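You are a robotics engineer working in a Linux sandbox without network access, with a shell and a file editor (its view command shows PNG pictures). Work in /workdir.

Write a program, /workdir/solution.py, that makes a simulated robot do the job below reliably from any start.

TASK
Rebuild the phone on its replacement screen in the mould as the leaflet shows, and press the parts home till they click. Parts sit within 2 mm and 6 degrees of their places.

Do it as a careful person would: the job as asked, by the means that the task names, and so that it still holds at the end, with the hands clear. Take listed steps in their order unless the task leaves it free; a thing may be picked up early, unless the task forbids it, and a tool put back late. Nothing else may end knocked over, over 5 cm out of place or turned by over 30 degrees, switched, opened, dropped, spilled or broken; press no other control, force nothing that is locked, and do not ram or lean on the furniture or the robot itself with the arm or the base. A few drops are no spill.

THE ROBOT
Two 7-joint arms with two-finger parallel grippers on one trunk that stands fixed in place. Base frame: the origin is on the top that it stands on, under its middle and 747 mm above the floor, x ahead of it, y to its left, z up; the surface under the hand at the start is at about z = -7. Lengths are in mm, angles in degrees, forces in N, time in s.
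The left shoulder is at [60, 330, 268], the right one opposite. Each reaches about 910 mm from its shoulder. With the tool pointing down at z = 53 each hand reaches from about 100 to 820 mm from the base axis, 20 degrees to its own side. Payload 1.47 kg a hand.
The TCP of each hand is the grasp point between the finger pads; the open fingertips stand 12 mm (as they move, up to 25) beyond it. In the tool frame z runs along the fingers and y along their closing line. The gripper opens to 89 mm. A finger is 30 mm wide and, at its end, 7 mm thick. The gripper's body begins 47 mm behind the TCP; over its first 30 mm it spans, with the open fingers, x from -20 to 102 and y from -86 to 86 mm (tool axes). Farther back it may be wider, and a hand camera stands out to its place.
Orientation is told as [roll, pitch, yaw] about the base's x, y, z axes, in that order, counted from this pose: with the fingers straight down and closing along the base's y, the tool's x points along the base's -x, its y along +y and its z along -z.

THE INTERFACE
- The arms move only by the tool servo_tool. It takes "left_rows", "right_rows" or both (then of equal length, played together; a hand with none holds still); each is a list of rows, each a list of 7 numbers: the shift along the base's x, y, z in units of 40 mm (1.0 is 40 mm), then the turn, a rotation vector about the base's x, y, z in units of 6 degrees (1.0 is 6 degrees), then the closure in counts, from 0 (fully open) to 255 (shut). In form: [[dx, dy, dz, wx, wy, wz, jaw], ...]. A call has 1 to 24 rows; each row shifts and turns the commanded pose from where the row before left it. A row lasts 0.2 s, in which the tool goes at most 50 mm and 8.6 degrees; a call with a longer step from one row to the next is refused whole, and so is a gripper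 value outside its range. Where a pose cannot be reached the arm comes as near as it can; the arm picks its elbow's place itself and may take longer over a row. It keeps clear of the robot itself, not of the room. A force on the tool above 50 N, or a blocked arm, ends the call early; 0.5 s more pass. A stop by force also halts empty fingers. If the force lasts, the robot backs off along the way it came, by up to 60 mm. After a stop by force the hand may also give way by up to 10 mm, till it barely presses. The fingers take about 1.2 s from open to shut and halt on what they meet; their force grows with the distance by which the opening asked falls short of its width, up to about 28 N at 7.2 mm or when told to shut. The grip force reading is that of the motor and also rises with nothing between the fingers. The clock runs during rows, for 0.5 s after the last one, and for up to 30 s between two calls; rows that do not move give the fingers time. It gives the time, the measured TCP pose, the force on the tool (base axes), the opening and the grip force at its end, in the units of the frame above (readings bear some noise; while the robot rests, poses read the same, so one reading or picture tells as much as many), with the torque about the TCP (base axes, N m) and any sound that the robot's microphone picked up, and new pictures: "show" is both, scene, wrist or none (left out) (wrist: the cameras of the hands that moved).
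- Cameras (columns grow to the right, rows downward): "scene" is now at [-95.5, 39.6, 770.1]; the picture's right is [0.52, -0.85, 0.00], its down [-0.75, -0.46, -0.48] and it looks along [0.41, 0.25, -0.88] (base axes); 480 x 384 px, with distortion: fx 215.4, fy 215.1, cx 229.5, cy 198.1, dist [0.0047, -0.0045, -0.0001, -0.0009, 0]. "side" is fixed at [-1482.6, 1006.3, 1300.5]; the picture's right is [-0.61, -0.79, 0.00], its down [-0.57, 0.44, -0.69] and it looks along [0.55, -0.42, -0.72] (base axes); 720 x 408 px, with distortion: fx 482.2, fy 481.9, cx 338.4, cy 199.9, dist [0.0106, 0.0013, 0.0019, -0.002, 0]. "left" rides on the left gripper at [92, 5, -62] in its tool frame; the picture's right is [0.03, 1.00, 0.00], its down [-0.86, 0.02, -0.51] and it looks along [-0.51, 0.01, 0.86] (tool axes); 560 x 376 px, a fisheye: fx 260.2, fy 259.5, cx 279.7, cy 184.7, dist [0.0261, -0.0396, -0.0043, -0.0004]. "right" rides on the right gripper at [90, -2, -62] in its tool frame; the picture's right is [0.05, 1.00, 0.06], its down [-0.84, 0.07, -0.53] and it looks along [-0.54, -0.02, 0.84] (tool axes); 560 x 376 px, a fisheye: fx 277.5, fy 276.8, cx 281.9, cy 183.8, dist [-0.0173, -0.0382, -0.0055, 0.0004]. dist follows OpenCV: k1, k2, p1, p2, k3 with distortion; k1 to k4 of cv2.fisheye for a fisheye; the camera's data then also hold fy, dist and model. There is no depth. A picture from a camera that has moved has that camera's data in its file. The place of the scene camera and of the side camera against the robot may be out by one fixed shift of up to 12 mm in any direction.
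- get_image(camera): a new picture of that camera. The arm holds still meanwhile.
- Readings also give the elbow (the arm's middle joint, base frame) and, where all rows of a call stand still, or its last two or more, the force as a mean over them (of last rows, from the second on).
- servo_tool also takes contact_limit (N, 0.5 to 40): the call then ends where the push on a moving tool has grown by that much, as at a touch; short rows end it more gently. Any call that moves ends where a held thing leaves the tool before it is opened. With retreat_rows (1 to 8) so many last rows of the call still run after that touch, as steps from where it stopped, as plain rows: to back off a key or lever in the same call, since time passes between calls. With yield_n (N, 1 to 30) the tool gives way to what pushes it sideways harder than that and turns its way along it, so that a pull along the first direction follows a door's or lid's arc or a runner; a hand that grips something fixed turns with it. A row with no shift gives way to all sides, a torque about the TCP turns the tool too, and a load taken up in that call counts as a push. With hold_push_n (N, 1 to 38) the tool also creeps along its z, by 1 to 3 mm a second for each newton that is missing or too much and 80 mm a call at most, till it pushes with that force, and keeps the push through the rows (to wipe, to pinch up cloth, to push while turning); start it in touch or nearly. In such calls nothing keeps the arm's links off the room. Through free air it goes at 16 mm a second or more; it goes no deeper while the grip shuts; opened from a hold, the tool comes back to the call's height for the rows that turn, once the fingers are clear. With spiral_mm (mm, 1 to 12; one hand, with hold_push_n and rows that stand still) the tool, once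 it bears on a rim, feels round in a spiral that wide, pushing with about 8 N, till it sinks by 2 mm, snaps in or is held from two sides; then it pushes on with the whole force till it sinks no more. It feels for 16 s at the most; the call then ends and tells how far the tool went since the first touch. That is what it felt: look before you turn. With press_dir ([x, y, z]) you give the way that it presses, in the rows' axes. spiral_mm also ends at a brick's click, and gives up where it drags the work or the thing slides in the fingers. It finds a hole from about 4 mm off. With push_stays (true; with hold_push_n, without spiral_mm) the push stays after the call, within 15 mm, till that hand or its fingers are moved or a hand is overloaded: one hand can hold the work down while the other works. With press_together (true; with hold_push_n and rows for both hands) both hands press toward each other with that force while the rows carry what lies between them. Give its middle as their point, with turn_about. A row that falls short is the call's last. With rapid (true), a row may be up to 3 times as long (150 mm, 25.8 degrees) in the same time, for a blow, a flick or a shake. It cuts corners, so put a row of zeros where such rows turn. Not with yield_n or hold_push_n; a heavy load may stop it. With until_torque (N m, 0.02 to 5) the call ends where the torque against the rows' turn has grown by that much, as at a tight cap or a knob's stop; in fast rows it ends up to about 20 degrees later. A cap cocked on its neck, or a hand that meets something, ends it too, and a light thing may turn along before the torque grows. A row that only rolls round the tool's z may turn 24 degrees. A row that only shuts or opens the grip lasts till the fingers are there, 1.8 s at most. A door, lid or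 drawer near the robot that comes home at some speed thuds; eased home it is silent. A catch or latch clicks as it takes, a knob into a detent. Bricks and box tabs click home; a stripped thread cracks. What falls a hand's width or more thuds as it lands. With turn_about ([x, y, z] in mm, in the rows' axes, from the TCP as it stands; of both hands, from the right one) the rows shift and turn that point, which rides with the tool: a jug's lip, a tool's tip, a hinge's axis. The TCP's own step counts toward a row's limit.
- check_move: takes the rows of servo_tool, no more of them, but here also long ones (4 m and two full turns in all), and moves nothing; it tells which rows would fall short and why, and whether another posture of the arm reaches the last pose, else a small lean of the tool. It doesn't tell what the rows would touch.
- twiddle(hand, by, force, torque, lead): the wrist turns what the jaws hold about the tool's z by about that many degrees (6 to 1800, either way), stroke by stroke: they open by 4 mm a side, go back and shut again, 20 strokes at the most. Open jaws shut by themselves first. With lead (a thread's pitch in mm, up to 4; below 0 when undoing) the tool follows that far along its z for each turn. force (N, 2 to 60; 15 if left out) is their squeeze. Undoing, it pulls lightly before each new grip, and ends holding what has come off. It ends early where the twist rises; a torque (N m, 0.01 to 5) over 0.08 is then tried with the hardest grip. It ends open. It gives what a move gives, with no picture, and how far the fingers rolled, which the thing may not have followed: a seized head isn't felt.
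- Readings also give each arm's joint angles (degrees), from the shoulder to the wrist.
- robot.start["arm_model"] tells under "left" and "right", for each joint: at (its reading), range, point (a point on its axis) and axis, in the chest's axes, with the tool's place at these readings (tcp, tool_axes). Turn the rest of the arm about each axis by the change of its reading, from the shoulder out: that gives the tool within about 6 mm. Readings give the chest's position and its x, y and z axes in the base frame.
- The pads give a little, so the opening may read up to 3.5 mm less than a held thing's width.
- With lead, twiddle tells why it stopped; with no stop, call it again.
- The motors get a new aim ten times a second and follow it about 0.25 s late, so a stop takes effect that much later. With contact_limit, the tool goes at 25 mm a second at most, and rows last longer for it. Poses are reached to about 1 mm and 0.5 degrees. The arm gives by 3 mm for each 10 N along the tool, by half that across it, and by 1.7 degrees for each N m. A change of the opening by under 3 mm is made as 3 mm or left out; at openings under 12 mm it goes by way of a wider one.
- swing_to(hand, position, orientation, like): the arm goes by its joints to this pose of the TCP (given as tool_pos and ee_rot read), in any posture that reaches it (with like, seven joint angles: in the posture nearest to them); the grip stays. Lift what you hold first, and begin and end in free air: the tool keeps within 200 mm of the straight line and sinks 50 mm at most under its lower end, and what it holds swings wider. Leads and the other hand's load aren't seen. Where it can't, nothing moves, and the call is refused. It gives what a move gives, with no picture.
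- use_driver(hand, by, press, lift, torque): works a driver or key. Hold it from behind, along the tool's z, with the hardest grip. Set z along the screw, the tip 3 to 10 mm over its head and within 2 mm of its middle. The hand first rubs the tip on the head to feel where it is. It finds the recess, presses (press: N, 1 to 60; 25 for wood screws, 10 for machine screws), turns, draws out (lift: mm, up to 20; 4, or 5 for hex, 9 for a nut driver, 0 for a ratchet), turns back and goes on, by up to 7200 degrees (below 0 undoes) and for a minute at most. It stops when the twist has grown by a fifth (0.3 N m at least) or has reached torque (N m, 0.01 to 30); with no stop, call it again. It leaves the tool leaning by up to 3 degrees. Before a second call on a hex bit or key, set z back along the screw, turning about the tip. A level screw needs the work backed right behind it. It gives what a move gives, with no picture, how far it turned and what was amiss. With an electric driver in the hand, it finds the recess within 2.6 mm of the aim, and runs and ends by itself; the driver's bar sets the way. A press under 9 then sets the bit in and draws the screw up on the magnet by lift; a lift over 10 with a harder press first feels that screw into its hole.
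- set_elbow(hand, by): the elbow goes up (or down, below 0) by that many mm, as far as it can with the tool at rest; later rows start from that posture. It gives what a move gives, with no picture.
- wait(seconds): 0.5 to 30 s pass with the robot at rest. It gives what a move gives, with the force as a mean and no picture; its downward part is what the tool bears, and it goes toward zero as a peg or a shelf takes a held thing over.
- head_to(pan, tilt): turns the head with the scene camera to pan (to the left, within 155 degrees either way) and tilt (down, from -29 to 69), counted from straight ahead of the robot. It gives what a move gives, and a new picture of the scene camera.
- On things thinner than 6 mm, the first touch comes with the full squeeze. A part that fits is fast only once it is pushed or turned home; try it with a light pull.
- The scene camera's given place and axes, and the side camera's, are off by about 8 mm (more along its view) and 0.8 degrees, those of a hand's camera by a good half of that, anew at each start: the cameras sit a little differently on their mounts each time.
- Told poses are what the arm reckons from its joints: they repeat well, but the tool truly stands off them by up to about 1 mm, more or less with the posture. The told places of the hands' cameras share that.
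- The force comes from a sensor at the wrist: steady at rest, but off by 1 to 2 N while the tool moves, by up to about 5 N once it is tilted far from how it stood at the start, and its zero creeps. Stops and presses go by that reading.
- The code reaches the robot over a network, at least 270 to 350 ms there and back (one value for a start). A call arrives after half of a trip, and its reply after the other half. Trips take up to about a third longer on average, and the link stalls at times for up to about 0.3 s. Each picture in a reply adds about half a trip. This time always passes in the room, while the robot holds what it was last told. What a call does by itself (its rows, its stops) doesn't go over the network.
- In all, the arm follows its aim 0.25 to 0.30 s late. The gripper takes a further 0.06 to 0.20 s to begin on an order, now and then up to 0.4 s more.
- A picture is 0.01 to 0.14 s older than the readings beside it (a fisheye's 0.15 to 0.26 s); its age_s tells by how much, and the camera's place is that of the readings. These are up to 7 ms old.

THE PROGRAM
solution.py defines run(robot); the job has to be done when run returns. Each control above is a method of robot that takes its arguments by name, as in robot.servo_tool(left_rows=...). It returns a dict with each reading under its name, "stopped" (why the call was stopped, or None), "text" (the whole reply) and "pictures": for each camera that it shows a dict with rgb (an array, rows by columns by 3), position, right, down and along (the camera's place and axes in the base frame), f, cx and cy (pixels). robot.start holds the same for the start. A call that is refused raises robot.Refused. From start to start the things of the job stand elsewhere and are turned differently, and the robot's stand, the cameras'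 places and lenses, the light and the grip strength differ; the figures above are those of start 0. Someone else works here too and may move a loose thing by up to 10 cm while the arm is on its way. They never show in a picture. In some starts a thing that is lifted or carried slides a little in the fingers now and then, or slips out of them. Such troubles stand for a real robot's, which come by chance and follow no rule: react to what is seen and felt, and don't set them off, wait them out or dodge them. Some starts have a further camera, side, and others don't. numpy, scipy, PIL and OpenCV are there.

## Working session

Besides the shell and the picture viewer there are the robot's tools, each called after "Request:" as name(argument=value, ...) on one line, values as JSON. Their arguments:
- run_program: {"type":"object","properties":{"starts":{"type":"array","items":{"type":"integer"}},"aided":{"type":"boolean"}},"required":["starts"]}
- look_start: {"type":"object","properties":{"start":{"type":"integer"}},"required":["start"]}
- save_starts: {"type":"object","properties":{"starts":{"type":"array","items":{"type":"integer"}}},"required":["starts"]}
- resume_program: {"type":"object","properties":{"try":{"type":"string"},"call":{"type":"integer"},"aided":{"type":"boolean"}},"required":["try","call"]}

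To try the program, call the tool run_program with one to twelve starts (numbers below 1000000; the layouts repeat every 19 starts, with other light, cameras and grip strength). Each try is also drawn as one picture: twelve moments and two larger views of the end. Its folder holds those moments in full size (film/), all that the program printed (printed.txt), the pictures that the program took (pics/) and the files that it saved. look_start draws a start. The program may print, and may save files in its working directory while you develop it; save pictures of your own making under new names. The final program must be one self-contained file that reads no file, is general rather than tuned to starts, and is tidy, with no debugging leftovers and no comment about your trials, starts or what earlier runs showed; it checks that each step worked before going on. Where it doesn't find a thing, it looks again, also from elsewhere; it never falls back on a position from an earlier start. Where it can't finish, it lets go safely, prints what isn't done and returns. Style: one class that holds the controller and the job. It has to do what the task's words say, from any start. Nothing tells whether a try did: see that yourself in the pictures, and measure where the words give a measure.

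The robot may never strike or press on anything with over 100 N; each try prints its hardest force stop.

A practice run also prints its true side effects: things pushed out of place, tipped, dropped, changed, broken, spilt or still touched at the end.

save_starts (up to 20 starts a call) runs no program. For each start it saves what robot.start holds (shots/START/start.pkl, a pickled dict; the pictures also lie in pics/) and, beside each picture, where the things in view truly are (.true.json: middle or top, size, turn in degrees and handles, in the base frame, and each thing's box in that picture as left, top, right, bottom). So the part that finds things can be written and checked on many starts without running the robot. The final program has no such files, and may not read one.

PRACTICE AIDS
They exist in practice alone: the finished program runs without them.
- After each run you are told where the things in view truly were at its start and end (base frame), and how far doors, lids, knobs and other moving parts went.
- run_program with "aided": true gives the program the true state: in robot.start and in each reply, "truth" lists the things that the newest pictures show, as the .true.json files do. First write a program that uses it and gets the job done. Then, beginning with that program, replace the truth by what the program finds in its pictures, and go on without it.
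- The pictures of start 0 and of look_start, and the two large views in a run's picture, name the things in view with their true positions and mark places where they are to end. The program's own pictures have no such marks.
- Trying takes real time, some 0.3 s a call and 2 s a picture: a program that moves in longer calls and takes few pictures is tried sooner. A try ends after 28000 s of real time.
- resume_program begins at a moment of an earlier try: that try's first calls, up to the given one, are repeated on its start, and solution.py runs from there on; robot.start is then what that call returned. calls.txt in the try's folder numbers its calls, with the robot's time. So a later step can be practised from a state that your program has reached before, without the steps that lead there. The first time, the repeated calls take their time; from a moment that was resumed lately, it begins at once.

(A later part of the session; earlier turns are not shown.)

```bash
cd /workdir && cat src/p4_motion.py
```

```text
    # ---- Arms ----

    def tool(self, hand):
        """The measured pose of a TCP; its axes are those of the base when the fingers point down at yaw 0."""
        axes = Rotation.from_euler("xyz", self.reading[hand + "_ee_rot"], degrees=True).as_matrix()
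        return pose_at(self.reading[hand + "_tool_pos"], axes=axes)

    def opening(self, hand):
        return float(self.reading[hand + "_gripper_width"])

    def force(self, hand):
        return np.array(self.reading[hand + "_force"], float)

    def joints(self, hand):
        return np.array(self.reading[hand + "_joint angles"], float)

    def shoulder(self, hand):
        return np.array(self.robot.start["arm_model"][hand]["point"][0][:2], float)

    def polar(self, hand, position):
        """The distance and the bearing of a place from a shoulder."""
        x, y = np.asarray(position)[:2] - self.shoulder(hand)
        return float(np.hypot(x, y)), float(np.degrees(np.arctan2(y, x)))

    def around(self, hand, distance, bearing, z):
        return np.r_[self.shoulder(hand) + distance * turn([0, 0, bearing])[:2, 0], z]

    def wrist_for(self, hand, pose):
        """The angle of the last joint that a pose takes with the elbow up, counted like a yaw."""
        return wrap(yaw_of(pose) - self.polar(hand, pose[:3, 3])[1] + 180)

    def wrist_now(self, hand):
        joint = SIDE[hand] * self.joints(hand)[6]
        return joint + wrap(self.wrist_for(hand, self.aim[hand]) - joint)

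    def note(self, reply):
        """Keeps the readings of a reply, and whether a clip was heard."""
        self.reading = reply
        self.clicked |= any(sound in str(reply.get("heard")) for sound in ("snap", "click"))
        for line in reply["text"].split("\n"):  # DEV
            if not line.startswith(("left_", "right_", "chest", "head", "clock", "stops so far")) and "joints allow" not in line and "as much as was asked" not in line:  # DEV
                print("     |", reply["clock"], line.replace("the force on the tool changed by as much as was asked; the commanded pose now lies on the row's line, as far along as the tool got", "touch")[:260])  # DEV
        return reply

    def rows_to(self, hand, poses):
        rows, last = [], self.aim[hand]
        for pose in poses:
            spin = Rotation.from_matrix(pose[:3, :3] @ last[:3, :3].T).as_rotvec(degrees=True)
            rows.append([float(v) for v in np.r_[(pose[:3, 3] - last[:3, 3]) / 40, spin / 6]] + [self.jaw[hand]])
            last = pose
        return rows

    def play(self, hand, poses, show=None, **options):
        """Takes a hand through poses, one a row. Tells whether it got to the last."""
        for first in range(0, len(poses), 24):
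            chunk = poses[first:first + 24]
            if show and first + 24 >= len(poses):
                options["show"] = show
            reply = self.note(self.robot.servo_tool(**{hand + "_rows": self.rows_to(hand, chunk)}, **options))
            self.aim[hand] = chunk[-1].copy()
            short = "out of reach" in reply["text"] and np.abs(between(chunk[-1], self.tool(hand))).max() > 1.5
            if reply["stopped"] or short:
                self.aim[hand] = self.tool(hand)
                return False
        return True

    @staticmethod
    def line(start, end, stride):
        """Poses that lead straight from one pose to another."""
        twist = between(start, end)
        count = int(max(np.linalg.norm(twist[:3]) / stride, np.linalg.norm(twist[3:]) / min(8.0, stride))) + 1
        return [moved(start, twist * k / count) for k in range(1, count + 1)]

    def wrist_room(self, hand, wrist, margin=0.0):
        """The nearest place to a given one where a wrist has room beside both arms' bases."""
        for arm, nearest in ((OTHER[hand], NEAREST_OTHER), (hand, NEAREST)):
            distance, bearing = self.polar(arm, wrist)
            wrist = self.around(arm, max(distance, nearest + margin), bearing, wrist[2])
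        return wrist

    def leaned_in_reach(self, hand, pose, margin=1.0):
        """A pose leaned about its fingertips away from an arm's base, as far as the wrist needs there."""
        pivot = carry(pose, (0, 0, -22))
        for _ in range(3):
            wrist = carry(pose, (0, 0, WRIST_HEIGHT))
            axis = np.cross(unit(wrist - pivot), unit(self.wrist_room(hand, wrist, margin) - pivot))
            pose = pose_at(pivot, axes=turn(np.degrees(axis))) @ pose_at(-pivot) @ pose
        return pose

    def crossing(self, hand, start, end, wrist, stride):
        """Poses from one pose to another that keep off the arms' bases and the stop of the last joint."""
        bearings = [self.polar(hand, pose[:3, 3])[1] for pose in (start, end)]
        yaws = yaw_of(start) + np.array([0, bearings[1] - bearings[0] + self.wrist_for(hand, end) - wrist])
        track = np.linspace(*[np.r_[carry(pose, (0, 0, WRIST_HEIGHT))[:2], pose[2, 3], yaw,
                                    between(pose_at(pose[:3, 3], yaw), pose)[3:]]
                              for pose, yaw in zip((start, end), yaws)], 101)
        track[:, :3] = [self.wrist_room(hand, place) for place in track[:, :3]]
        steps = np.diff(track, axis=0)
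        effort = np.r_[0, np.cumsum(np.maximum(np.linalg.norm(steps[:, :3], axis=1) / stride
                                               + np.linalg.norm(steps[:, 4:], axis=1) * 4 / stride,
                                               np.linalg.norm(steps[:, 3:], axis=1) / 7.5) + 1e-9)]
        marks = np.linspace(0, effort[-1], int(effort[-1]) + 2)[1:-1]
        poses = []
        for row in np.array([np.interp(marks, effort, column) for column in track.T]).T:
            axes = turn([0, 0, row[3]]) @ turn(row[4:])
            poses.append(pose_at(row[:3] - WRIST_HEIGHT * axes[:, 2] * (1, 1, 0), axes=axes))
        return poses + self.line(poses[-1] if poses else start, end, 1.05 * stride)

    def route(self, hand, goal, height, start=None, stride=40.0):
        """Poses that lead up to a height if need be, across and down to a goal."""
        wrist = self.wrist_now(hand) if start is None else self.wrist_for(hand, start)
        start = self.aim[hand] if start is None else start
        above_start, above_goal = start.copy(), goal.copy()
        above_start[2, 3], above_goal[2, 3] = max(start[2, 3], height), max(goal[2, 3], height)
        poses = self.line(start, above_start, 20.0) if start[2, 3] < height else []
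        poses += self.crossing(hand, above_start, above_goal, wrist, stride)
        return poses + ([above_goal] + self.line(above_goal, goal, 15.0) if goal[2, 3] < height else [])

    def swing(self, hand, pose):
        """Takes an arm by its joints to a pose, with the elbow up."""
        bearing = self.polar(hand, pose[:3, 3])[1]
        like = [-SIDE[hand] * bearing, -15, 0, 140, 0, 55, SIDE[hand] * self.wrist_for(hand, pose)]
        try:
            self.note(self.robot.swing_to(hand=hand, position=[float(v) for v in pose[:3, 3]],
                                          orientation=[0.0, 0.0, yaw_of(pose)], like=[float(v) for v in like]))
        except self.robot.Refused as refusal:
            print("swing refused", refusal)  # DEV
            return False
        self.aim[hand] = self.tool(hand) if self.reading["stopped"] else pose.copy()
        return not self.reading["stopped"]

    def jaws(self, hand, opening):
        jaw = int(round(255 * (1 - opening / FULL_OPENING)))
        if jaw != self.jaw[hand]:
            self.jaw[hand] = jaw
            self.play(hand, [self.aim[hand]] * 2)

    def feel(self, hand, goal, stride=1.0):
        """Moves a hand slowly toward a pose. Tells whether it touched something on the way."""
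        self.play(hand, self.line(self.aim[hand], goal, stride) + [goal] * 2, contact_limit=2.0)
        if not self.reading["stopped"] and np.abs(between(goal, self.tool(hand))).max() > 2.5:
            self.aim[hand] = self.tool(hand)
            raise RuntimeError(f"the {hand} hand does not get to its place")
        return bool(self.reading["stopped"])

    def travel(self, hand, goal, show=None):
        """Takes an empty hand over the work to a pose and lets it come to rest. Tells whether it got there."""
        pad = self.mould[hand][2, 3]
        height = pad + (150 if self.aim[hand][2, 3] > pad + 250 else 47)
        arrived = self.play(hand, self.route(hand, goal, height) + [goal] * (4 if show else 2), show)
        if self.reading["stopped"]:
            raise RuntimeError(f"the {hand} hand was stopped: {self.reading['stopped']}")
        self.drift.append((hand[0], *(self.tool(hand) - self.aim[hand])[:3, 3].round(1).tolist()))  # DEV
        self.trim(hand)
        return arrived

    def trim(self, hand):
        """Draws the reckoned aim toward the pose of a hand at rest in free air, as sums of rows drift."""
        self.aim[hand] = moved(self.aim[hand], between(self.aim[hand], self.tool(hand)) / 2)

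    def shot(self, hand):
        return self.make_shot(hand, self.reading["pictures"][hand], self.tool(hand), self.opening(hand))

    def look(self, hand, goal):
        """A picture from a pose, or from as near to it as the arm gets."""
        if not self.travel(hand, goal, show="wrist"):
            self.play(hand, [self.aim[hand]] * 4, show="wrist")
        return self.shot(hand)

    def on_table(self, points):
        """Places in the mould's axes: x runs along the table, and y back toward the leaflet and the wall."""
        return carry(np.linalg.inv(self.mould[self.working]), points)

    def strain(self, hand, pose):
        """How awkward a pose is for an arm; infinite where it is out of reach."""
        reach, room = (self.polar(arm, carry(pose, (0, 0, WRIST_HEIGHT)))[0] for arm in (hand, OTHER[hand]))
        wrist = abs(self.wrist_for(hand, pose))
        if not NEAREST < reach < FARTHEST or room < NEAREST_OTHER or wrist > 165:
            return np.inf
        body = carry(pose, [(-120, 0, 60), (-60, 0, 60), (0, 25, 30), (0, -25, 30)])
        gap = min(self.polar(arm, point)[0] for arm in HANDS for point in body[1:])
        inward = np.degrees(pose[:2, 2] @ unit(self.shoulder(hand) - pose[:2, 3]))
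        straight_wrist = inward - np.interp(reach, (350, 700), (9, 32))
        excess = np.array([tilt_of(pose), straight_wrist, reach - 670, 120 - gap, wrist - 120,
                           self.on_table(body[0])[1] - 130])
        return float(np.maximum(excess, 0) @ (0.12, 0.5, 0.08, 0.2, 0.04, 0.02))

    def twist(self, hand):
        """How far the upper arm or the forearm is rolled away from the posture with the elbow up."""
        return np.abs(self.joints(hand)[[2, 4]] * (1, 0.6)).max()

    def parking(self, hand, places):
        """The cost and the bearing of the best way to keep an arm clear of the other one's work at some places."""
        work = np.concatenate([np.linspace(self.shoulder(OTHER[hand]), place[:2], 8) for place in places])
        now = self.polar(hand, self.aim[hand][:3, 3])[1]
        options = []
        for bearing in SIDE[hand] * np.arange(-60, 111, 10):
            gaps = np.array([np.linalg.norm(work - self.around(hand, distance, bearing, 0)[:2], axis=1).min()
                             for distance in (300, -85)])
            x, y, _ = self.on_table([self.around(hand, 300, angle, 0) for angle in np.linspace(now, bearing, 10)]).T
            excess = np.r_[(300, 220) - gaps, y.max() - max(200, y[0] + 1), abs(x[-1]) - 520, abs(bearing - now)]
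            options.append((np.maximum(excess, 0) @ (1 / 15, 1 / 30, 1 / 3, 1 / 100, 1 / 1000), bearing))
        return min(options)

    def park(self, hand, bearing=None):
        """Lifts a hand high over the work, draws it in with its elbow up, and feels its way round to a bearing."""
        now = SIDE[hand] * max(SIDE[hand] * self.polar(hand, self.aim[hand][:3, 3])[1], -60)
        wrist = float(np.clip(self.wrist_now(hand), -80, 80))
        low, high, aside = (pose_at(self.around(hand, 300, angle, z), angle + 180 + wrist)
                            for angle, z in ((now, 370), (now, 470), (now if bearing is None else bearing, 470)))
        if self.aim[hand][2, 3] < 350:
            self.play(hand, self.route(hand, low, min(self.aim[hand][2, 3] + 40, 370)))
        if np.abs(between(self.aim[hand], high)).max() > 5:
            self.play(hand, self.route(hand, high, 0) + [high] * 2)
        if self.twist(hand) > 35:
            self.swing(hand, high)
        if np.abs(between(self.aim[hand], aside)).max() > 5:
            self.play(hand, self.route(hand, aside, 0), contact_limit=15.0)
            if self.reading["stopped"]:
                self.play(hand, self.route(hand, high, 0, stride=10.0)[:4])

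    def make_room(self, hand, places):
        """Parks the other arm away from where a hand is going to work."""
        self.working = hand
        self.park(OTHER[hand], self.parking(OTHER[hand], places)[1])
        if self.twist(hand) > 55:
            self.park(hand)
```

```bash
cd /workdir && cat src/p5_find.py
```

```text
    # ---- Finding things ----

    def record(self, tag, name, shots, **more):  # DEV
        import pickle  # DEV
        hand = shots[0].camera  # DEV
        self.records.append(dict(tag=tag, name=name, hand=hand, mount=self.mount[hand].copy(), scale=self.scale, gain=self.gain[hand].copy(), clock=self.reading["clock"], mould=self.mould.get(hand), phone=self.phone.copy(), seated=list(self.seated), truth=self.reading.get("truth"),  # DEV
                                 shots=[dict(lens={k: v for k, v in s.lens.items() if k != "rgb"}, tool=s.tool, opening=s.opening, total=int(s.lens["rgb"].sum())) for s in shots], **more))  # DEV
        pickle.dump(self.records, open("records.pkl", "wb"))  # DEV

    def view(self, hand, target, wrist, height=55.0, offset=35.0):
        """A picture of a place from a height, with the camera on the side that an angle of the wrist gives."""
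        yaw = self.polar(hand, target)[1] + 180 + wrist
        position = target + turn([0, 0, yaw]) @ (offset, 0, height)
        position[2] = max(position[2], self.mould[hand][2, 3] + 48)
        for arm, nearest, farthest in ((OTHER[hand], NEAREST_OTHER + 45, np.inf), (hand, NEAREST + 5, FARTHEST - 35)):
            distance, bearing = self.polar(arm, position)
            position = self.around(arm, np.clip(distance, nearest, farthest), bearing, position[2])
        shot = self.look(hand, pose_at(position, yaw))
        self.album.append(SimpleNamespace(hand=hand, picture=shot.lens, tool=shot.tool, opening=shot.opening,
                                          centre=np.array(target), radius=45 + 0.7 * height, handled=[]))
        return shot

    def two_views(self, hand, target):
        side = 1 if self.wrist_now(hand) > 0 else -1
        return [self.view(hand, target, side * wrist) for wrist in (80, -80)]

    def nearer_hand(self, place):
        return min(HANDS, key=lambda hand: self.polar(hand, place)[0])

    def find_mould(self):
        """Finds the mould roughly with the head camera, turning the head and the arms aside if need be."""
        picture = self.robot.start["pictures"]["scene"]
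        for pan, bearing in ((0, 10), (35, -20), (-35, 40), (0, 60), (None, None)):
            shot = self.make_shot("scene", picture)
            for peak in self.search(shot, "mould", np.array([280, 0, 15.0]), 520, 6):
                match = self.fit([shot], self.model("mould"), peak.pose, (20, 20, 0.01, 0.01, 0.01, 10), (1, 1))
                print("scene", match.pose[:3, 3].round(), round(yaw_of(match.pose)), round(match.likeness, 2))  # DEV
                if match.likeness > VERY_LIKE:
                    self.mould = {hand: match.pose.copy() for hand in HANDS}
                    return
            if pan is not None:
                for hand in HANDS:
                    self.park(hand, SIDE[hand] * bearing)
                picture = self.note(self.robot.head_to(pan=pan, tilt=62))["pictures"]["scene"]
        raise RuntimeError("the mould was not found")

    def calibrate(self, hand):
        """Measures the mould, its size and the place of a hand's camera together, from all round and by touch."""
        model, centre = self.model("mould"), self.mould[hand][:3, 3].copy()
        self.make_room(hand, [centre])
        self.jaws(hand, FULL_OPENING)
        side = 1 if self.wrist_now(hand) > 0 else -1
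        shots = [self.view(hand, centre, side * wrist, height, offset) for wrist, height, offset in
                 ((135, 110, 10), (85, 60, 30), (30, 130, 20), (-30, 60, 10), (-85, 100, 35), (-135, 60, 10))]
        self.mount[hand] = np.eye(4)
        matches = [(shot, self.fit([shot], model, peak.pose, (10, 10, 10, 0.01, 0.01, 8), (6, 3)))
                   for shot in shots for peak in self.search(shot, "mould", centre, 60, 1)]
        print("cal", hand, [round(m.likeness, 2) for _, m in matches], end=" ")  # DEV
        sightings = [(shot.told[:3, :3], match.pose) for shot, match in matches if match.likeness > LIKE]
        if len(sightings) < 2:
            raise RuntimeError(f"the {hand} hand does not see the mould")
        table = np.vstack([np.c_[np.eye(3), -axes] for axes, _ in sightings] + [0.1 * np.eye(3, 6, 3)])
        places = np.concatenate([pose[:3, 3] for _, pose in sightings] + [np.zeros(3)])
        centre, shift = np.linalg.lstsq(table, places, rcond=None)[0].reshape(2, 3)
        self.mount[hand] = pose_at(shift)
        match = SimpleNamespace(pose=pose_at(centre, yaw_of(sum(pose for _, pose in sightings))))
        for levels in ((6, 4, 2), (1,)):
            match = self.fit(shots, model, match.pose, (12, 12, 12, 0.01, 0.01, 5), levels, calibrate=True, resize=True)
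            for shot in shots:
                shot.clear = self.clear_pixels(shot)
        if match.likeness < LIKE:
            raise RuntimeError(f"the {hand} hand does not see the mould")
        self.mould[hand] = match.pose
        self.gain[hand] *= match.gain
        error = self.pad_height(hand) - match.pose[2, 3]
        self.mould[hand] = raised(match.pose, error)
        self.mount[hand][:3, 3] += shots[0].told[2, :3] * error
        print(self.mould[hand][:3, 3].round(2), round(yaw_of(match.pose), 2), between(np.eye(4), self.mount[hand]).round(2), round(self.scale, 4), round(match.likeness, 2))  # DEV
        self.record("cal", "mould", shots, pose=self.mould[hand])  # DEV

    def pad_height(self, hand):
        """Feels how high the mould's pad is, or its plate where the pad is too near an arm's base."""
        spots = [(self.leaned_in_reach(hand, self.mould[hand] @ pose_at((0, y * self.scale, 50), yaw)), level)
                 for y, level in ((0, 0.0), (40, PLATE), (-40, PLATE)) for yaw in (0, 180)]
        above, level = min(spots, key=lambda spot: self.strain(hand, spot[0]) - spot[1] / 20)
        self.jaws(hand, 0)
        self.travel(hand, above)
        above = self.aim[hand]
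        if not self.feel(hand, raised(above, level - 42), 2.0):
            raise RuntimeError(f"the {hand} hand does not feel the mould")
        self.play(hand, [raised(self.tool(hand), 4)] * 3)
        self.feel(hand, raised(self.aim[hand], -9), 0.7)
        height = self.fingertips(self.tool(hand), 0)[:, 2].min() - level * self.scale
        self.travel(hand, above)
        return height

    def overview(self, x, y, hand=None):
        """A picture from high over a spot on the table."""
        centre = carry(self.mould[self.working], (x, y, PEDESTAL))
        hand = hand or self.nearer_hand(centre)
        self.make_room(hand, [centre])
        self.jaws(hand, FULL_OPENING)
        wrist = 0 if self.polar(hand, centre)[0] < 250 else self.wrist_now(hand).clip(-80, 80)
        return self.view(hand, centre, wrist, 170, -10)

    def survey(self):
        """Looks over the trays on both sides of the mould, and notes where each part lies."""
        best = {name: 0.4 for name in ORDER}
        for x in (-370, -200, 200, 370):
            shot, page = self.overview(x, 0), self.album[-1]
            self.record("survey", None, [shot], centre=page.centre)  # DEV
            for name in ORDER:
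                for peak in self.search(shot, name, page.centre, page.radius, 1) if best[name] < 0.88 else ():
                    if peak.score > best[name]:
                        best[name], self.places[name] = peak.score, peak.pose
        for name, place in self.places.items():
            self.stands[name], self.trails[name], self.last_seen[name] = place, [place[:3, 3]], len(self.album)
        print("survey", {n: (round(best[n], 2), *self.places[n][:2, 3].round().astype(int).tolist(), round(yaw_of(self.places[n]))) for n in self.places})  # DEV

    def backdrop(self, hand, pose):
        """What lies under a part that is at the mould."""
        if np.linalg.norm(pose[:3, 3] - self.mould[hand][:3, 3]) < 150:
            return self.model("mould", *self.seated), self.mould[hand] @ self.phone
        return None

    def seat(self, hand, name):
        """Where a part is let go: in the phone or, if it is upside down, over the plate's edge, which tips it over."""
        if not self.upturned[name]:
            return self.mould[hand] @ self.phone @ pose_at(np.multiply(SEATS[name], self.scale))
        y = (SHAPES["mould"][0][4] + OVERHANG * self.model(name).corners[:, 1].max()) * self.scale
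        front, back = (self.mould[hand] @ pose_at((0, side * y, PLATE + TUMBLE)) for side in (-1, 1))
        return front if min(self.polar(arm, front[:3, 3])[0] for arm in HANDS) > 220 else back

    def either_way_up(self, name):
        """Sets a part's model on each of the faces in turn that the part may have landed on."""
        for upturned in (True, False) if name in POCKETED else (False,):
            self.upturned[name] = upturned
            yield upturned

    def measure_phone(self, hand, shots):
        """Measures the mould anew, and where the phone lies in its play."""
        built = self.model("mould", *self.seated)
        whole = self.fit(shots, built, self.mould[hand], (1, 1, 0.3, 0.01, 0.01, 0.5), (3, 2))
        if whole.likeness < LIKE:
            print("   mould unlike", round(whole.likeness, 2))  # DEV
            return
        self.mould[hand] = whole.pose
        if "frame" in self.seated and len(shots) > 1:
            phone = self.fit(shots, self.model(*self.seated), whole.pose @ self.phone,
                             (0.7, 0.7, 0.01, 0.01, 0.01, 0.7), (2, 1), (self.model("mould"), whole.pose))
            if phone.visible > 0.4 and phone.likeness > LIKE:
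                self.phone = np.linalg.inv(whole.pose) @ phone.pose

    def settle_fit(self, shots, name, guess, spread, backdrop, tilt=(12, 12)):
        """Fits a part at the slope of a guess, or at another slope where that matches clearly better."""
        model = self.model(name)
        levels = (3, 2, 1) if np.ptp(model.corners[:, :2], axis=0).min() > 15 else (2, 1)
        level = self.fit(shots, model, guess, (*spread[:3], 0.01, 0.01, spread[3]), levels, backdrop)
        sloping = self.fit(shots, model, guess, (*spread[:3], *tilt, spread[3]), (2, 1), backdrop, start=level.pose)
        return sloping if sloping.likeness > level.likeness + 0.02 else level

    def pick_out(self, shots, name, guess, backdrop):
        """The best match of a part anywhere near a guess in two pictures, at any height."""
        model, matches = self.model(name), []
        pad = self.mould[shots[0].camera][2, 3]
        for shot, other in (shots, shots[::-1]):
            eye = self.eye(shot)[:3, 3]
            for peak in self.search(shot, name, guess[:3, 3], 30, 2):
                ray = peak.pose[:3, 3] - eye
                poses = [pose_at(eye + ray * (pad + z - eye[2]) / ray[2], yaw_of(peak.pose))
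                         for z in np.arange(MAT, HOVER, 3.0)]
                pose = max(poses, key=lambda pose: self.compare(other, model, pose, 3).likeness)
                matches.append(self.settle_fit(shots, name, pose, (4, 4, 4, 12), backdrop))
        return matches

    def locate(self, hand, name):
        """Measures a part from close by. Tells whether it is about where it was thought to be."""
        last = self.places.pop(name)
        guess, middle = levelled(last), last[:3, 3]
        self.make_room(hand, [middle, self.mould[hand][:3, 3]])
        shots = self.close_shots = self.two_views(hand, middle)
        if self.backdrop(hand, guess):
            self.measure_phone(hand, [self.without(shot, name, guess) for shot in shots])
        backdrop = self.backdrop(hand, guess)
        body = self.model(name).boxes[0].mean(0) * (1, 1, 0) * self.scale
        guesses = [guess, guess @ pose_at(body, SYMMETRY.get(name, 360) / 2) @ pose_at(-body), last]
        matches = [(self.settle_fit(shots, name, pose, (4, 4, 4, 15), backdrop), upturned)
                   for upturned in self.either_way_up(name) for pose in guesses[:2 + (tilt_of(last) > 6)]]
        if max(match.credit - 0.15 * upturned for match, upturned in matches) < VERY_LIKE:
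            matches += [(match, upturned) for upturned in self.either_way_up(name)
                        for match in self.pick_out(shots, name, guess, backdrop)]
        best, upturned = matches[np.argmax([match.credit - apart(match.pose[:3, 3], middle) / 300 - 0.05 * upturned
                                            for match, upturned in matches])]
        print(" locate", name, hand, "UP" * upturned, [str(round(m.credit, 2)) + "u" * u for m, u in matches].__str__().replace("'", ""), "off guess", between(guess, best.pose).round(1), "z", round(best.pose[2, 3] - self.mould[hand][2, 3], 2))  # DEV
        self.record("locate", name, shots, guess=guess, pose=best.pose, likeness=best.likeness, upturned=upturned)  # DEV
        if best.credit < LIKE:
            self.misses[name].append(middle)
            return False
        self.places[name], self.upturned[name] = best.pose, upturned
        for page in self.album:
            page.handled.append((name, best.pose))
        return apart(best.pose[:3, 3], middle) < 25

    def second_looks(self, name):
        """Pictures of where a lost part may be, each with its page and, if there is one, the same view before."""
        pages = self.album[:self.last_seen[name]]
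        numbers = []
        for point in self.trails[name]:
            numbers += [k for k, page in enumerate(pages) if apart(page.centre, point) < page.radius - 10][:-3:-1]
        numbers += [k for k, page in enumerate(pages) if page.radius > 150][:4]
        for page in (pages[k] for k in dict.fromkeys(numbers)):
            earlier = self.make_shot(page.hand, page.picture, page.tool, page.opening)
            for other, pose in page.handled:
                earlier = self.without(earlier, other, pose, 2.5)
            self.make_room(page.hand, [page.centre])
            self.jaws(page.hand, np.clip(page.opening, 0, FULL_OPENING))
            yield self.look(page.hand, page.tool), page, earlier
        for x, y in product(range(-450, 451, 150), (-90, 60)):
            yield self.overview(x, y), self.album[-1], None

    def sightings(self, name, shot, page, earlier):
        """Where a picture seems to show a lost part: a score, a pose and whether it is upside down, for each place."""
        mould = self.mould[page.hand][:3, 3]
        for upturned in self.either_way_up(name):
            peaks = self.search(shot, name, np.r_[page.centre[:2], mould[2] + TRAY], page.radius, 4, earlier)
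            if apart(page.centre, mould) < page.radius + 40:
                peaks += self.search(shot, name, mould + (0, 0, PHONE), 70, 2, earlier)
            for peak in peaks:
                match = self.settle_fit([shot], name, peak.pose, (4, 4, 4, 12), self.backdrop(page.hand, peak.pose))
                doubts = upturned + 2 * sum(apart(miss, match.pose[:3, 3]) < 20 for miss in self.misses[name])
                yield match.credit + peak.bonus - 0.1 * doubts, match.pose, upturned

    def look_round(self, name):
        """Looks for a lost part back along its way and then all over the mat, less choosy with each picture."""
        best = (0.3, None, False)
        for count, (shot, page, earlier) in enumerate(self.second_looks(name)):
            best = max([best, *self.sightings(name, shot, page, earlier)], key=lambda sighting: sighting[0])
            self.record("again", name, [shot] + [earlier] * bool(earlier), centre=page.centre, radius=page.radius, pose=best[1], handled=list(page.handled))  # DEV
            if best[0] > 0.97 - 0.02 * count:
                break
        if best[1] is None:
            raise LookupError(f"the {name} was not found")
        print("   sighting", count, round(best[0], 2), best[1][:3, 3].round(), "UP" * best[2])  # DEV
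        self.places[name], self.upturned[name] = best[1:]
```

```bash
cd /workdir && sed -n 1,230p src/p6_job.py
```

```text
    # ---- Planning a grip ----

    def fingertips(self, tool, opening, slack=0.0):
        """Points on the ends of both fingers, and within some slack round them."""
        reach, z = FINGER_WIDTH / 2 + slack / 4, -self.tip_length(opening)
        tip = lattice((-reach, opening / 2 + 0.3, z), (reach, opening / 2 + FINGER_END + slack, z), (21, 9, 1))
        return carry(tool, np.r_[tip, tip * (1, -1, 1)])

    def overlap(self, points, model, pose):
        """How far each of some points would have to rise to be clear of a thing."""
        local = carry(np.linalg.inv(pose), points)[:, None] / self.scale
        low, high = model.boxes[:, 0], model.boxes[:, 1]
        over = ((local[..., :2] > low[:, :2]) & (local[..., :2] < high[:, :2])).all(-1)
        return np.max((high[:, 2] - local[..., 2]) * over, axis=1, initial=0.0) * self.scale

    def clutter(self, hand, name, points):
        """How far each of some points near a part would have to rise to be clear of all other things.

        The dark trays and their pale pedestals are read from the last close pictures.
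        """
        place, pad = self.places[name], self.mould[hand][2, 3]
        things = [(self.model(other), pose) for other, pose in self.places.items()
                  if other != name and apart(pose[:3, 3], place[:3, 3]) < 130]
        things += [self.backdrop(hand, place)] if self.backdrop(hand, place) else []
        rises = [np.zeros(len(points))] + [self.overlap(points, *thing) for thing in things]
        if self.fallen(hand, name):
            at_stand = np.any([(np.abs(carry(np.linalg.inv(stand), points)[:, :2])
                                < self.model(other).corners.max(0)[:2] + 4).all(1)
                               for other, stand in self.stands.items()], axis=0)
            for level, darkest, palest, where in ((TRAY, 25, 90, True), (PEDESTAL, 78, 255, at_stand)):
                grid = at_height(points[:, :2], pad + level)[None]
                seen = np.concatenate([self.sample(shot, grid, 2)[0] for shot in self.close_shots])
                grey = (np.ptp(seen, axis=-1) < 15) & (darkest < seen[..., 1]) & (seen[..., 1] < palest)
                rises.append((pad + level - points[:, 2]) * (grey.all(0) & where))
        return np.max(rises, axis=0)

    def fallen(self, hand, name):
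        """Tells whether a part lies anywhere but level on a pedestal."""
        place = self.places[name]
        return tilt_of(place) > 6 or not -5 < place[2, 3] - self.mould[hand][2, 3] - PEDESTAL < 3

    def floor_under(self, name):
        return carry(self.places[name], self.model(name).corners * self.scale)[:, 2].min()

    def release_pose(self, hand, name, grip, width):
        """The lowest pose that holds a part over its seat and touches nothing, and the part's fall from there.

        Where the hand has to lean, the part's low edge is set over its place and the rest falls flat.
        """
        seat, corners = self.seat(hand, name), self.model(name).corners * self.scale
        tool = self.leaned_in_reach(hand, seat @ grip)
        gaps = carry(tool @ np.linalg.inv(grip), corners) - carry(seat, corners)
        gaps = gaps[corners[:, 2] == 0]
        tool[:3, 3] -= gaps[gaps[:, 2].argmin()]
        lift = self.overlap(self.fingertips(tool, width, 2.5), *self.backdrop(hand, seat)).max()
        return raised(tool, lift), lift + np.ptp(gaps[:, 2]) / 2

    def grip_pose(self, name, grip, flip, shift, pitch, roll):
        """The tool's pose in a part's axes for one of its grips, leaned so that both pads still hold it."""
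        yaw, x, y, width, depth = grip
        tips = pose_at((x * self.scale, y * self.scale, -depth), yaw + flip)
        if shift:
            tips = tips @ pose_at((shift + np.linalg.inv(tips)[0, 3], 0, 0))
        if pitch:
            way = np.sign(pitch)
            span = way * carry(np.linalg.inv(tips), self.model(name).corners * self.scale)[:, 0]
            sink = min(np.ptp(span), 12) / 2 * np.tan(np.radians(abs(pitch)))
            corner = (way * min(span.max() + 1, FINGER_WIDTH / 2), 0, -sink)
            tips = tips @ pose_at(corner, axes=turn([0, pitch, 0])) @ pose_at((-way * FINGER_WIDTH / 2, 0, 0))
        sink = width / 2 * np.tan(np.radians(abs(roll)))
        return moved(tips, (0, 0, -sink, roll, 0, 0)) @ pose_at((0, 0, self.tip_length(width * self.scale)))

    def ways(self, hand, name):
        """The ways in which a hand can take a part to its seat, the best first."""
        place, seat, fallen = self.places[name], self.seat(hand, name), self.fallen(hand, name)
        parking = self.parking(OTHER[hand], [place[:3, 3], seat[:3, 3]])[0]
        leans = sorted(product(range(-24, 25, 3), range(-9, 10, 3)), key=lambda lean: abs(lean[0]) + 2 * abs(lean[1]))
        found = []
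        for (rank, grip), flip, shift in product(enumerate(GRIPS[name]), (0, 180), (0, -10, 10)[:1 + 2 * fallen]):
            width, least = grip[3] * self.scale, np.inf
            for pitch, roll in leans:
                effort = abs(pitch) / 12 + abs(roll) * (0.1 + width / 200)
                if effort + np.hypot(pitch, roll) / 5 > least + 1:
                    continue
                hold, put = self.grip_pose(name, grip, flip, shift, pitch, roll), None
                for spin in range(0, 360, max(SYMMETRY.get(name, 360), 30)):
                    take = place @ pose_at((0, 0, 0), spin) @ hold
                    if self.strain(hand, take) == np.inf:
                        continue
                    if put is None:
                        put, fall = self.release_pose(hand, name, hold, width)
                    ease = effort + self.strain(hand, take) + self.strain(hand, put)
                    least = min(least, ease)
                    if ease < min(least + 3, np.inf):
                        keys = [(name, rank, (yaw_of(take) + 15) % 180 // 30), (name, rank, hand, flip, shift, spin)]
                        risk = self.risk(hand, name, grip, take)
                        cost = ease + risk + fall / 2 + abs(shift) / 15 + 1.5 * sum(map(self.tried.count, keys))
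                        found.append(SimpleNamespace(cost=cost + parking, risk=risk,
                                                     note=(rank, flip, shift, spin, pitch, roll, round(float(fall), 1), round(tilt_of(put))),  # DEV
                                                     keys=keys, grip=hold, take=take, put=put, width=width))
        return sorted(found, key=lambda way: way.cost)

    def risk(self, hand, name, grip, take):
        """What speaks against a grip: that the fingers are held up, or that they would ride over a thin edge."""
        width, depth = grip[3:]
        thickness = self.model(name).corners[:, 2].max()
        tips = self.fingertips(take, width * self.scale, 5.0)
        held_up = np.sort(self.clutter(hand, name, tips))[-4]
        if not self.fallen(hand, name):
            return 3 * min(held_up, 4) + (grip != GRIPS[name][0]) * (4 if width < 20 and thickness < 2.5 else 1)
        held_up = max(held_up - 1, self.floor_under(name) - tips[:, 2].min())
        bite = thickness + depth - max(held_up, 0)
        return 3 * np.clip(min(thickness, 3) - bite, 0, 4) + width / 25 * (bite < 2.6) + 4 * (bite < 0.6)

    def over(self, hand, tool, opening, height, load=((0, 0, 0),)):
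        """A pose shifted up or down till the fingertips, and the corners of a load, are a height over the pad."""
        points = np.r_[self.fingertips(tool, opening), carry(tool, load)]
        return raised(tool, self.mould[hand][2, 3] + height - points[:, 2].min())

    def choose_way(self, hand, name):
        """The best way to take a part that the arm says it can go, if there is one."""
        for way in self.ways(hand, name)[:16]:
            start, end = (self.over(hand, pose, way.width, CARRY) for pose in (way.take, way.put))
            there, back = self.route(hand, start, 0), self.route(hand, end, 0, start)
            poses = there[::len(there) // 8 + 1] + [start, way.take, start] + back[::len(back) // 10 + 1] + [end, way.put]
            reply = self.robot.check_move(**{hand + "_rows": self.rows_to(hand, poses)})
            if "would fall short" not in reply["text"]:
                print("  way", hand, way.note, round(way.cost, 1), "risk", round(way.risk, 1), "r", round(self.polar(hand, way.take[:3, 3])[0]), round(self.polar(hand, way.put[:3, 3])[0]))  # DEV
                return way
            print("  no way", way.note, len(poses), reply["text"][:200])  # DEV
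            self.tried.append(way.keys[1])
        return None

    def resting_poses(self, hand, name, place):
        """The ways in which the shut fingers can rest on the top of a part and on nothing else, the best first."""
        yaw, x, y = PRESSES.get(name, (0, 0, 0))
        model, found = self.model(name), []
        top = carry(place, np.r_[model.boxes[0].mean(0)[:2], model.corners[:, 2].max()] * self.scale)
        for quarter in range(4):
            middle = carry(place, (x * self.scale, y * self.scale, 0)) if quarter % 2 == 0 else top
            pose = pose_at(middle, yaw_of(place) + yaw + 90 * quarter)
            for _ in range(3):
                pose = self.leaned_in_reach(hand, pose, 7.0)
                tips = self.fingertips(pose, 0)
                lowest = tips[tips[:, 2] < tips[:, 2].min() + 0.3].mean(0)
                pose[:3, 3] += (top - lowest) * ((1, 1, 1) if tilt_of(pose) > 1.5 else (0, 0, 1))
            key = (name, "rest", hand, quarter)
            rubbing = self.clutter(hand, name, self.fingertips(pose, 0, 0.5)).max()
            cost = self.strain(hand, pose) + 3 * min(rubbing, 4) + quarter % 2 + 3 * self.tried.count(key)
            found.append(SimpleNamespace(pose=pose, cost=cost, key=key))
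        return sorted(found, key=lambda way: way.cost)

    def open_ground(self, hand, name):
        """A pose near a hemmed-in part to which it can be slid, with more room for the fingers."""
        place, corners = levelled(self.places[name]), self.model(name).corners * self.scale
        floor = raised(place, self.floor_under(name) + 2 - place[2, 3])
        body, room = (carry(floor, lattice(corners.min(0) - margin, corners.max(0) + margin, (15, 15, 1)) * (1, 1, 0))
                      for margin in (0, 14))
        options = []
        for bearing, distance in product(range(0, 360, 30), (10, 17, 25)):
            step = turn([0, 0, bearing]) @ (distance, 0, 0)
            goal, key = pose_at(step) @ place, (name, "slide", bearing // 60)
            blocked = [np.mean(self.clutter(hand, name, points) > 0) for points in (body + step / 2, body + step, room + step)]
            cost = (np.dot(blocked, (20, 20, 10)) + distance / 50 + 2 * self.tried.count(key)
                    + apart(goal[:3, 3], self.seat(hand, name)[:3, 3]) / 50
                    + apart(goal[:3, 3], self.wrist_room(hand, goal[:3, 3])) / 10)
            options.append((cost, key, goal))
        _, key, goal = min(options, key=lambda option: option[0])
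        self.tried.append(key)
        return goal

    # ---- Handling a part ----

    def offset(self, hand, name):
        """How a part lies against its seat: a shift and a rotation vector in the seat's axes."""
        step = np.linalg.inv(self.seat(hand, name)) @ self.places[name]
        yaw = yaw_of(step)
        return between(np.eye(4), step @ pose_at((0, 0, 0), wrap(yaw, SYMMETRY.get(name, 360)) - yaw))

    def at_seat(self, hand, name):
        """Tells whether a part lies so near its seat that it can be slid home."""
        offset, slack = self.offset(hand, name), 4 if name in POCKETED else 7
        return (not self.upturned[name] and np.hypot(*offset[:2]) < slack
                and max(abs(offset[5]), np.hypot(*offset[3:5])) < 25)

    def lying(self, hand, name):
        """The pose of a part; at its seat, that one of its like poses which is nearest to the seat's."""
        return moved(self.seat(hand, name), self.offset(hand, name)) if self.at_seat(hand, name) else self.places[name]

    def pick(self, hand, name, way):
        """Takes a part up, and gives the tool's pose in the part's axes."""
        place, fallen = way.take @ np.linalg.inv(way.grip), self.fallen(hand, name)
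        opening = max(way.width + 8, 15.0)
        self.tried += way.keys
        self.jaws(hand, opening)
        above = self.over(hand, way.take, opening, HOVER if place[2, 3] < self.mould[hand][2, 3] else CARRY + 9)
        shot = self.look(hand, above)
        match = self.fit([shot], self.model(name), place, (0.5, 0.5, 0.01, 0.01, 0.01, 0.5), (2, 1),
                         self.backdrop(hand, place))
        print("  last look", round(match.likeness, 2), round(match.visible, 2), between(place, match.pose).round(2)[[0, 1, 5]], end=" ")  # DEV
        self.record("pre", name, [shot], guess=place, pose=match.pose, likeness=match.likeness)  # DEV
        if match.likeness < 0.3 or np.abs(between(place, match.pose)).max() > 2.5:
            raise RuntimeError(f"the {name} is no longer seen where it was")
        rest = self.force(hand)
        touched = self.feel(hand, raised(way.take, 7), 3.0) or self.feel(hand, raised(way.take, -1.5 * fallen))
        if touched and self.tool(hand)[2, 3] - way.take[2, 3] > 6:
            raise RuntimeError(f"something is in the way of the {name}")
        if touched and way.width < 30:
            self.play(hand, [self.pushed(hand, self.tool(hand), 1.0)] * 2)
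        # Fingers that shut at full speed ride up over a thin edge.
        for gap in (way.width + 1.3, way.width - 2.0) if way.width > 15 else (0,):
            self.jaws(hand, gap)
        slip = between(way.take, self.tool(hand))
        print("grip", touched, slip.round(2)[:3], round(way.width, 1), self.opening(hand), self.force(hand), end=" ")  # DEV
        lifted = raised(self.tool(hand), 6)
        if self.play(hand, self.line(self.aim[hand], lifted, 3.0) + [lifted] * 2):
            self.jaws(hand, 0)
        print("lifted", self.opening(hand), (self.force(hand) - rest).round(1))  # DEV
        if self.jaw[hand] < 255 or abs(self.opening(hand) - way.width) > 2.5:
            self.let_go(hand)
            raise RuntimeError(f"the fingers missed the {name}")
        return moved(way.grip, slip * (1, 0, 1, 0, 1, 0))

    def bring(self, hand, name, grip, width):
        """Carries a part low over the work till it hangs over its seat, and takes a picture of it there."""
        put, held = self.release_pose(hand, name, grip, width)[0], np.linalg.inv(grip)
        load = carry(held, self.model(name).corners * self.scale)
        start, end, hover = (self.over(hand, pose, width, height, load)
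                             for pose, height in ((self.aim[hand], CARRY), (put, CARRY), (put, HOVER)))
```

```bash
cd /workdir && sed -n 231,450p src/p6_job.py
```

```text
        poses = self.line(self.aim[hand], start, 6.0) + [start]
        poses += self.crossing(hand, start, end, self.wrist_now(hand), 25.0) + [end] + self.line(end, hover, 4.0)
        arrived = self.play(hand, poses + [hover] * 4, show="wrist")
        reached = np.argmin([apart(pose[:3, 3], self.tool(hand)[:3, 3]) for pose in poses])
        self.trails[name] = [(pose @ held)[:3, 3] for pose in poses[reached::-1]]
        self.tried, self.attempts, self.misses[name], self.last_seen[name] = [], 0, [], len(self.album)
        if not arrived or self.opening(hand) < width - 4:
            del self.places[name]
            raise RuntimeError(f"the {name} did not get to the mould")
        self.places[name] = self.tool(hand) @ held
        self.trim(hand)
        return self.shot(hand)

    def lay_in(self, hand, name, shot, width):
        """Measures a held part and its seat in one picture, lowers the part and lets go of it."""
        guess = self.places[name]
        self.measure_phone(hand, [self.without(shot, name, guess)])
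        shot.dimmest = 0.3
        along = np.abs(guess[:3, :3].T @ shot.tool[:3, :3])
        match = self.settle_fit([shot], name, guess, (*(along @ (2.0, 0.3, 0.3)), 0.7), self.backdrop(hand, guess),
                                tilt=(along @ (1.0, 6.0, 0.0))[:2])
        slid = np.abs(between(guess, match.pose)[:3]).max() > 0.9
        part = match.pose if match.likeness > (0.4 if slid else LIKE) else guess
        print("  held", round(match.likeness, 2), round(match.visible, 2), between(guess, match.pose).round(2), "phone", between(np.eye(4), self.phone).round(2)[[0, 1, 5]], end=" ")  # DEV
        self.record("held", name, [shot], guess=guess, pose=match.pose, likeness=match.likeness)  # DEV
        grip = np.linalg.inv(part) @ shot.tool
        put, fall = self.release_pose(hand, name, grip, width)
        goal = raised(put, 0.5)
        aim = goal.copy()
        for _ in range(5):
            touched = self.feel(hand, raised(aim, max(3.0, self.aim[hand][2, 3] - aim[2, 3])), 3.0) or self.feel(hand, aim, 1.5)
            error = self.tool(hand)[:2, 3] - goal[:2, 3]
            if touched or np.linalg.norm(error) < 0.3:
                break
            aim[:2, 3] -= error / 2
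        print("put", _, touched, (self.tool(hand) - goal)[:3, 3].round(2), "fall", round(fall, 1))  # DEV
        self.let_go(hand)
        self.places[name] = raised(self.seat(hand, name), 1.0)

    def let_go(self, hand):
        """Opens the fingers just enough to free what they hold, and lifts them clear."""
        self.jaws(hand, max(self.opening(hand) + 7, 14.0))
        self.lift_clear(hand)

    def lift_clear(self, hand):
        above = self.over(hand, self.aim[hand], self.opening(hand), CARRY + 9)
        if above[2, 3] > self.aim[hand][2, 3]:
            self.play(hand, self.line(self.aim[hand], above, 6.0))

    def pushed(self, hand, pose, depth):
        """A pose aimed into the work, and a little toward the shoulder, as a loaded arm creeps outward."""
        inward = unit(self.shoulder(hand) - pose[:2, 3])
        return pose_at(np.r_[0.3 * inward, -1] * depth) @ pose

    def touch_top(self, hand, name, place):
        """Sets the shut fingers on a part, and gives the force that they read in free air."""
        way = self.resting_poses(hand, name, place)[0]
        self.tried.append(way.key)
        self.jaws(hand, 0)
        self.travel(hand, self.over(hand, way.pose, 0, CARRY + 2))
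        rest = self.force(hand)
        if not (self.feel(hand, raised(way.pose, 6), 3.0) or self.feel(hand, raised(way.pose, -6))):
            raise RuntimeError(f"the fingers do not feel the {name}")
        self.spot = way.pose  # DEV
        print("  touch", way.key[2:], round(tilt_of(way.pose)), round(way.cost, 1), round(self.tool(hand)[2, 3] - way.pose[2, 3], 2), end=" ")  # DEV
        if self.tool(hand)[2, 3] - way.pose[2, 3] > 5 + tilt_of(place) / 4:
            raise RuntimeError(f"something is in the way of the {name}")
        self.tried.pop()
        return rest

    def slide(self, hand, name, goal, beyond=0.0):
        """Slides a part to a pose, with the fingers resting on its top and going on by some way beyond."""
        place = self.lying(hand, name)
        self.touch_top(hand, name, place)
        start = self.tool(hand)
        end = self.pushed(hand, levelled(goal) @ np.linalg.inv(levelled(place)) @ start, 1.5)
        end[:3, 3] = *(end[:2, 3] + beyond * unit(goal[:2, 3] - place[:2, 3])), start[2, 3]
        self.play(hand, [start] * 3 + self.line(start, end, 1.5) + [end] * 2, hold_push_n=SLIDE_PRESS)
        print("slid", between(start, end).round(1)[[0, 1, 5]], between(start, self.tool(hand)).round(1)[[0, 1, 2, 5]], self.force(hand))  # DEV
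        self.aim[hand] = raised(self.tool(hand), -2)
        self.lift_clear(hand)
        self.aim[hand] = self.tool(hand)
        self.places[name] = goal.copy()

    def press(self, hand, name, limit):
        """Presses a part straight down, harder step by step, till it clicks or the force is at a limit."""
        rest = self.touch_top(hand, name, self.seat(hand, name))
        touch = self.tool(hand)
        for _ in range(16):
            push = self.force(hand) - rest
            if self.clicked or push[2] > limit:
                break
            step = float(np.clip((limit + 2 - push[2]) / 2.6, 1.0, 2.0))
            if not self.play(hand, [pose_at((*0.15 * push[:2], 0)) @ self.pushed(hand, self.aim[hand], step)] * 2):
                break
        print("pressed", (self.force(hand) - rest).round(), (self.tool(hand) - self.spot)[:3, 3].round(2), self.clicked)  # DEV
        self.play(hand, self.line(self.aim[hand], raised(touch, 2), 3.0))
        self.lift_clear(hand)

    def recover(self, hand):
        """Sets down whatever a hand still holds, and lifts the hand clear."""
        if self.jaw[hand] == 255 and self.opening(hand) > 3:
            if self.force(hand)[2] < 4:
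                self.feel(hand, self.over(hand, self.aim[hand], self.opening(hand), MAT), 2.0)
            self.let_go(hand)
        self.lift_clear(hand)

    # ---- The job ----

    def hand_for(self, name):
        """The hand that is best placed for the next thing to do with a part."""
        def cost(hand):
            if self.at_seat(self.working, name):
                effort = self.resting_poses(hand, name, self.seat(hand, name))[0].cost
            else:
                effort = min((way.cost for way in self.ways(hand, name)), default=np.inf)
            return effort + 1.5 * (hand != self.working), self.polar(hand, self.places[name][:3, 3])[0]
        return min(HANDS, key=cost)

    def fetch(self, hand, name):
        """Lays a part in its seat or, where the fingers cannot get round it, slides it into the open first."""
        self.clicked, self.attempts = False, self.attempts + 1
        if self.attempts % 6 == 0:
            self.misses[name].append(self.places.pop(name)[:3, 3])
            return "looked"
        way = self.choose_way(hand, name)
        if self.fallen(hand, name) and (not way or way.risk > 8 or self.attempts % 6 == 3):
            self.slide(hand, name, self.open_ground(hand, name))
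            self.tried = [key for key in self.tried if key[1] == "slide"]
            return "slid"
        if not way:
            raise RuntimeError(f"the {hand} hand cannot take the {name} to its seat")
        grip = self.pick(hand, name, way)
        self.lay_in(hand, name, self.bring(hand, name, grip, way.width), way.width)
        return "laid in"

    def advance(self, name, steps):
        """Looks at a part and does the next thing that it needs after some steps. Gives the name of that step."""
        if name not in self.places:
            self.look_round(name)
        hand = self.hand_for(name)
        if steps == ["none"]:
            self.overview(*self.on_table(self.places[name][:3, 3])[:2] * 0.55, hand)
        if not self.locate(hand, name):
            return "looked"
        if not self.at_seat(hand, name):
            return self.fetch(hand, name)
        offset = self.offset(hand, name)
        print("  offset", offset.round(2), "phone", between(np.eye(4), self.phone).round(2)[[0, 1, 5]])  # DEV
        shift = np.hypot(*offset[:2]) + abs(np.radians(offset[5])) * np.abs(self.model(name).corners).max() / 2
        flat = offset[2] < (1.0 if name in UNCLIPPED else 2.3) and np.hypot(*offset[3:5]) < 5
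        presses = steps[-2:].count("pressed") * (steps[-1] == "pressed")
        if self.clicked or (presses and name in UNCLIPPED and flat and shift < 1.3):
            return "home"
        if set(steps[-7:]) <= {"nudged", "pressed", "failed"}:
            return self.fetch(hand, name)
        if shift > (1.1, 0.6, 0.0)[presses] or abs(offset[5]) > 5:
            beyond = 0.3 + 1.5 * (name in POCKETED and not flat) + 0.7 * steps[-3:].count("nudged")
            self.slide(hand, name, raised(self.seat(hand, name), 1.0), beyond)
            return "nudged"
        self.press(hand, name, LIGHT_PRESS if name in UNCLIPPED else FULL_PRESS)
        return "pressed"

    def install(self, name, last_step="none"):
        """Works on one part till it is heard to click, or seen to lie flat, in its place."""
        steps, self.clicked, self.tried, self.attempts = [last_step], False, [], 0
        print("==", name, self.reading["clock"])  # DEV
        while steps[-1] != "home":
            if len(steps) > 16:
                self.seated.append(name); self.places.pop(name, None); print("!!!!! NOT SEATED", name); return  # DEV
                raise RuntimeError(f"the {name} would not go home")
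            try:
                steps.append(self.advance(name, steps))
            except RuntimeError as setback:
                print(f"Trying again: {setback}.")
                self.recover(self.working)
                steps.append("failed")
        self.seated.append(name)
        del self.places[name]

    def check_loose_parts(self):
        """Sees that the small parts without a clip still lie in their pockets."""
        for name in sorted(set(UNCLIPPED) & set(POCKETED)):
            self.seated.remove(name)
            self.places[name] = self.seat(self.working, name)
            self.install(name, "pressed")

    def build(self):
        try:
            for hand in HANDS:
                self.park(hand)
            self.find_mould()
            for hand in sorted(HANDS, key=lambda hand: abs(self.polar(hand, self.mould[hand][:3, 3])[0] - 450)):
                self.calibrate(hand)
                if np.allclose(self.mount[OTHER[hand]], np.eye(4)):
                    self.mould[OTHER[hand]], self.scales[OTHER[hand]] = self.mould[hand].copy(), self.scale
            self.survey()
            for name in ORDER[:-1]:
                self.install(name)
            self.check_loose_parts()
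            self.install(ORDER[-1])
        except (RuntimeError, LookupError, self.robot.Refused) as setback:
            print(f"Stopped: {setback}. Not done: {', '.join(name for name in ORDER if name not in self.seated)}.")
            if self.mould:
                self.recover(self.working)
        self.park(self.working)
        print("END", self.reading["clock"], len(self.seated))  # DEV


def run(robot):
    np.set_printoptions(suppress=True, linewidth=200, legacy="1.25")  # DEV
    import builtins; log = open("log.txt", "w", buffering=1)  # DEV
    def tee(*a, **k): builtins.print(*a, **k, file=log); str(a[0]).startswith(("Trying", "Stopped", "!!!", "END")) and builtins.print(*a)  # DEV
    globals()["print"] = tee  # DEV
    PhoneBuilder(robot).build()
```

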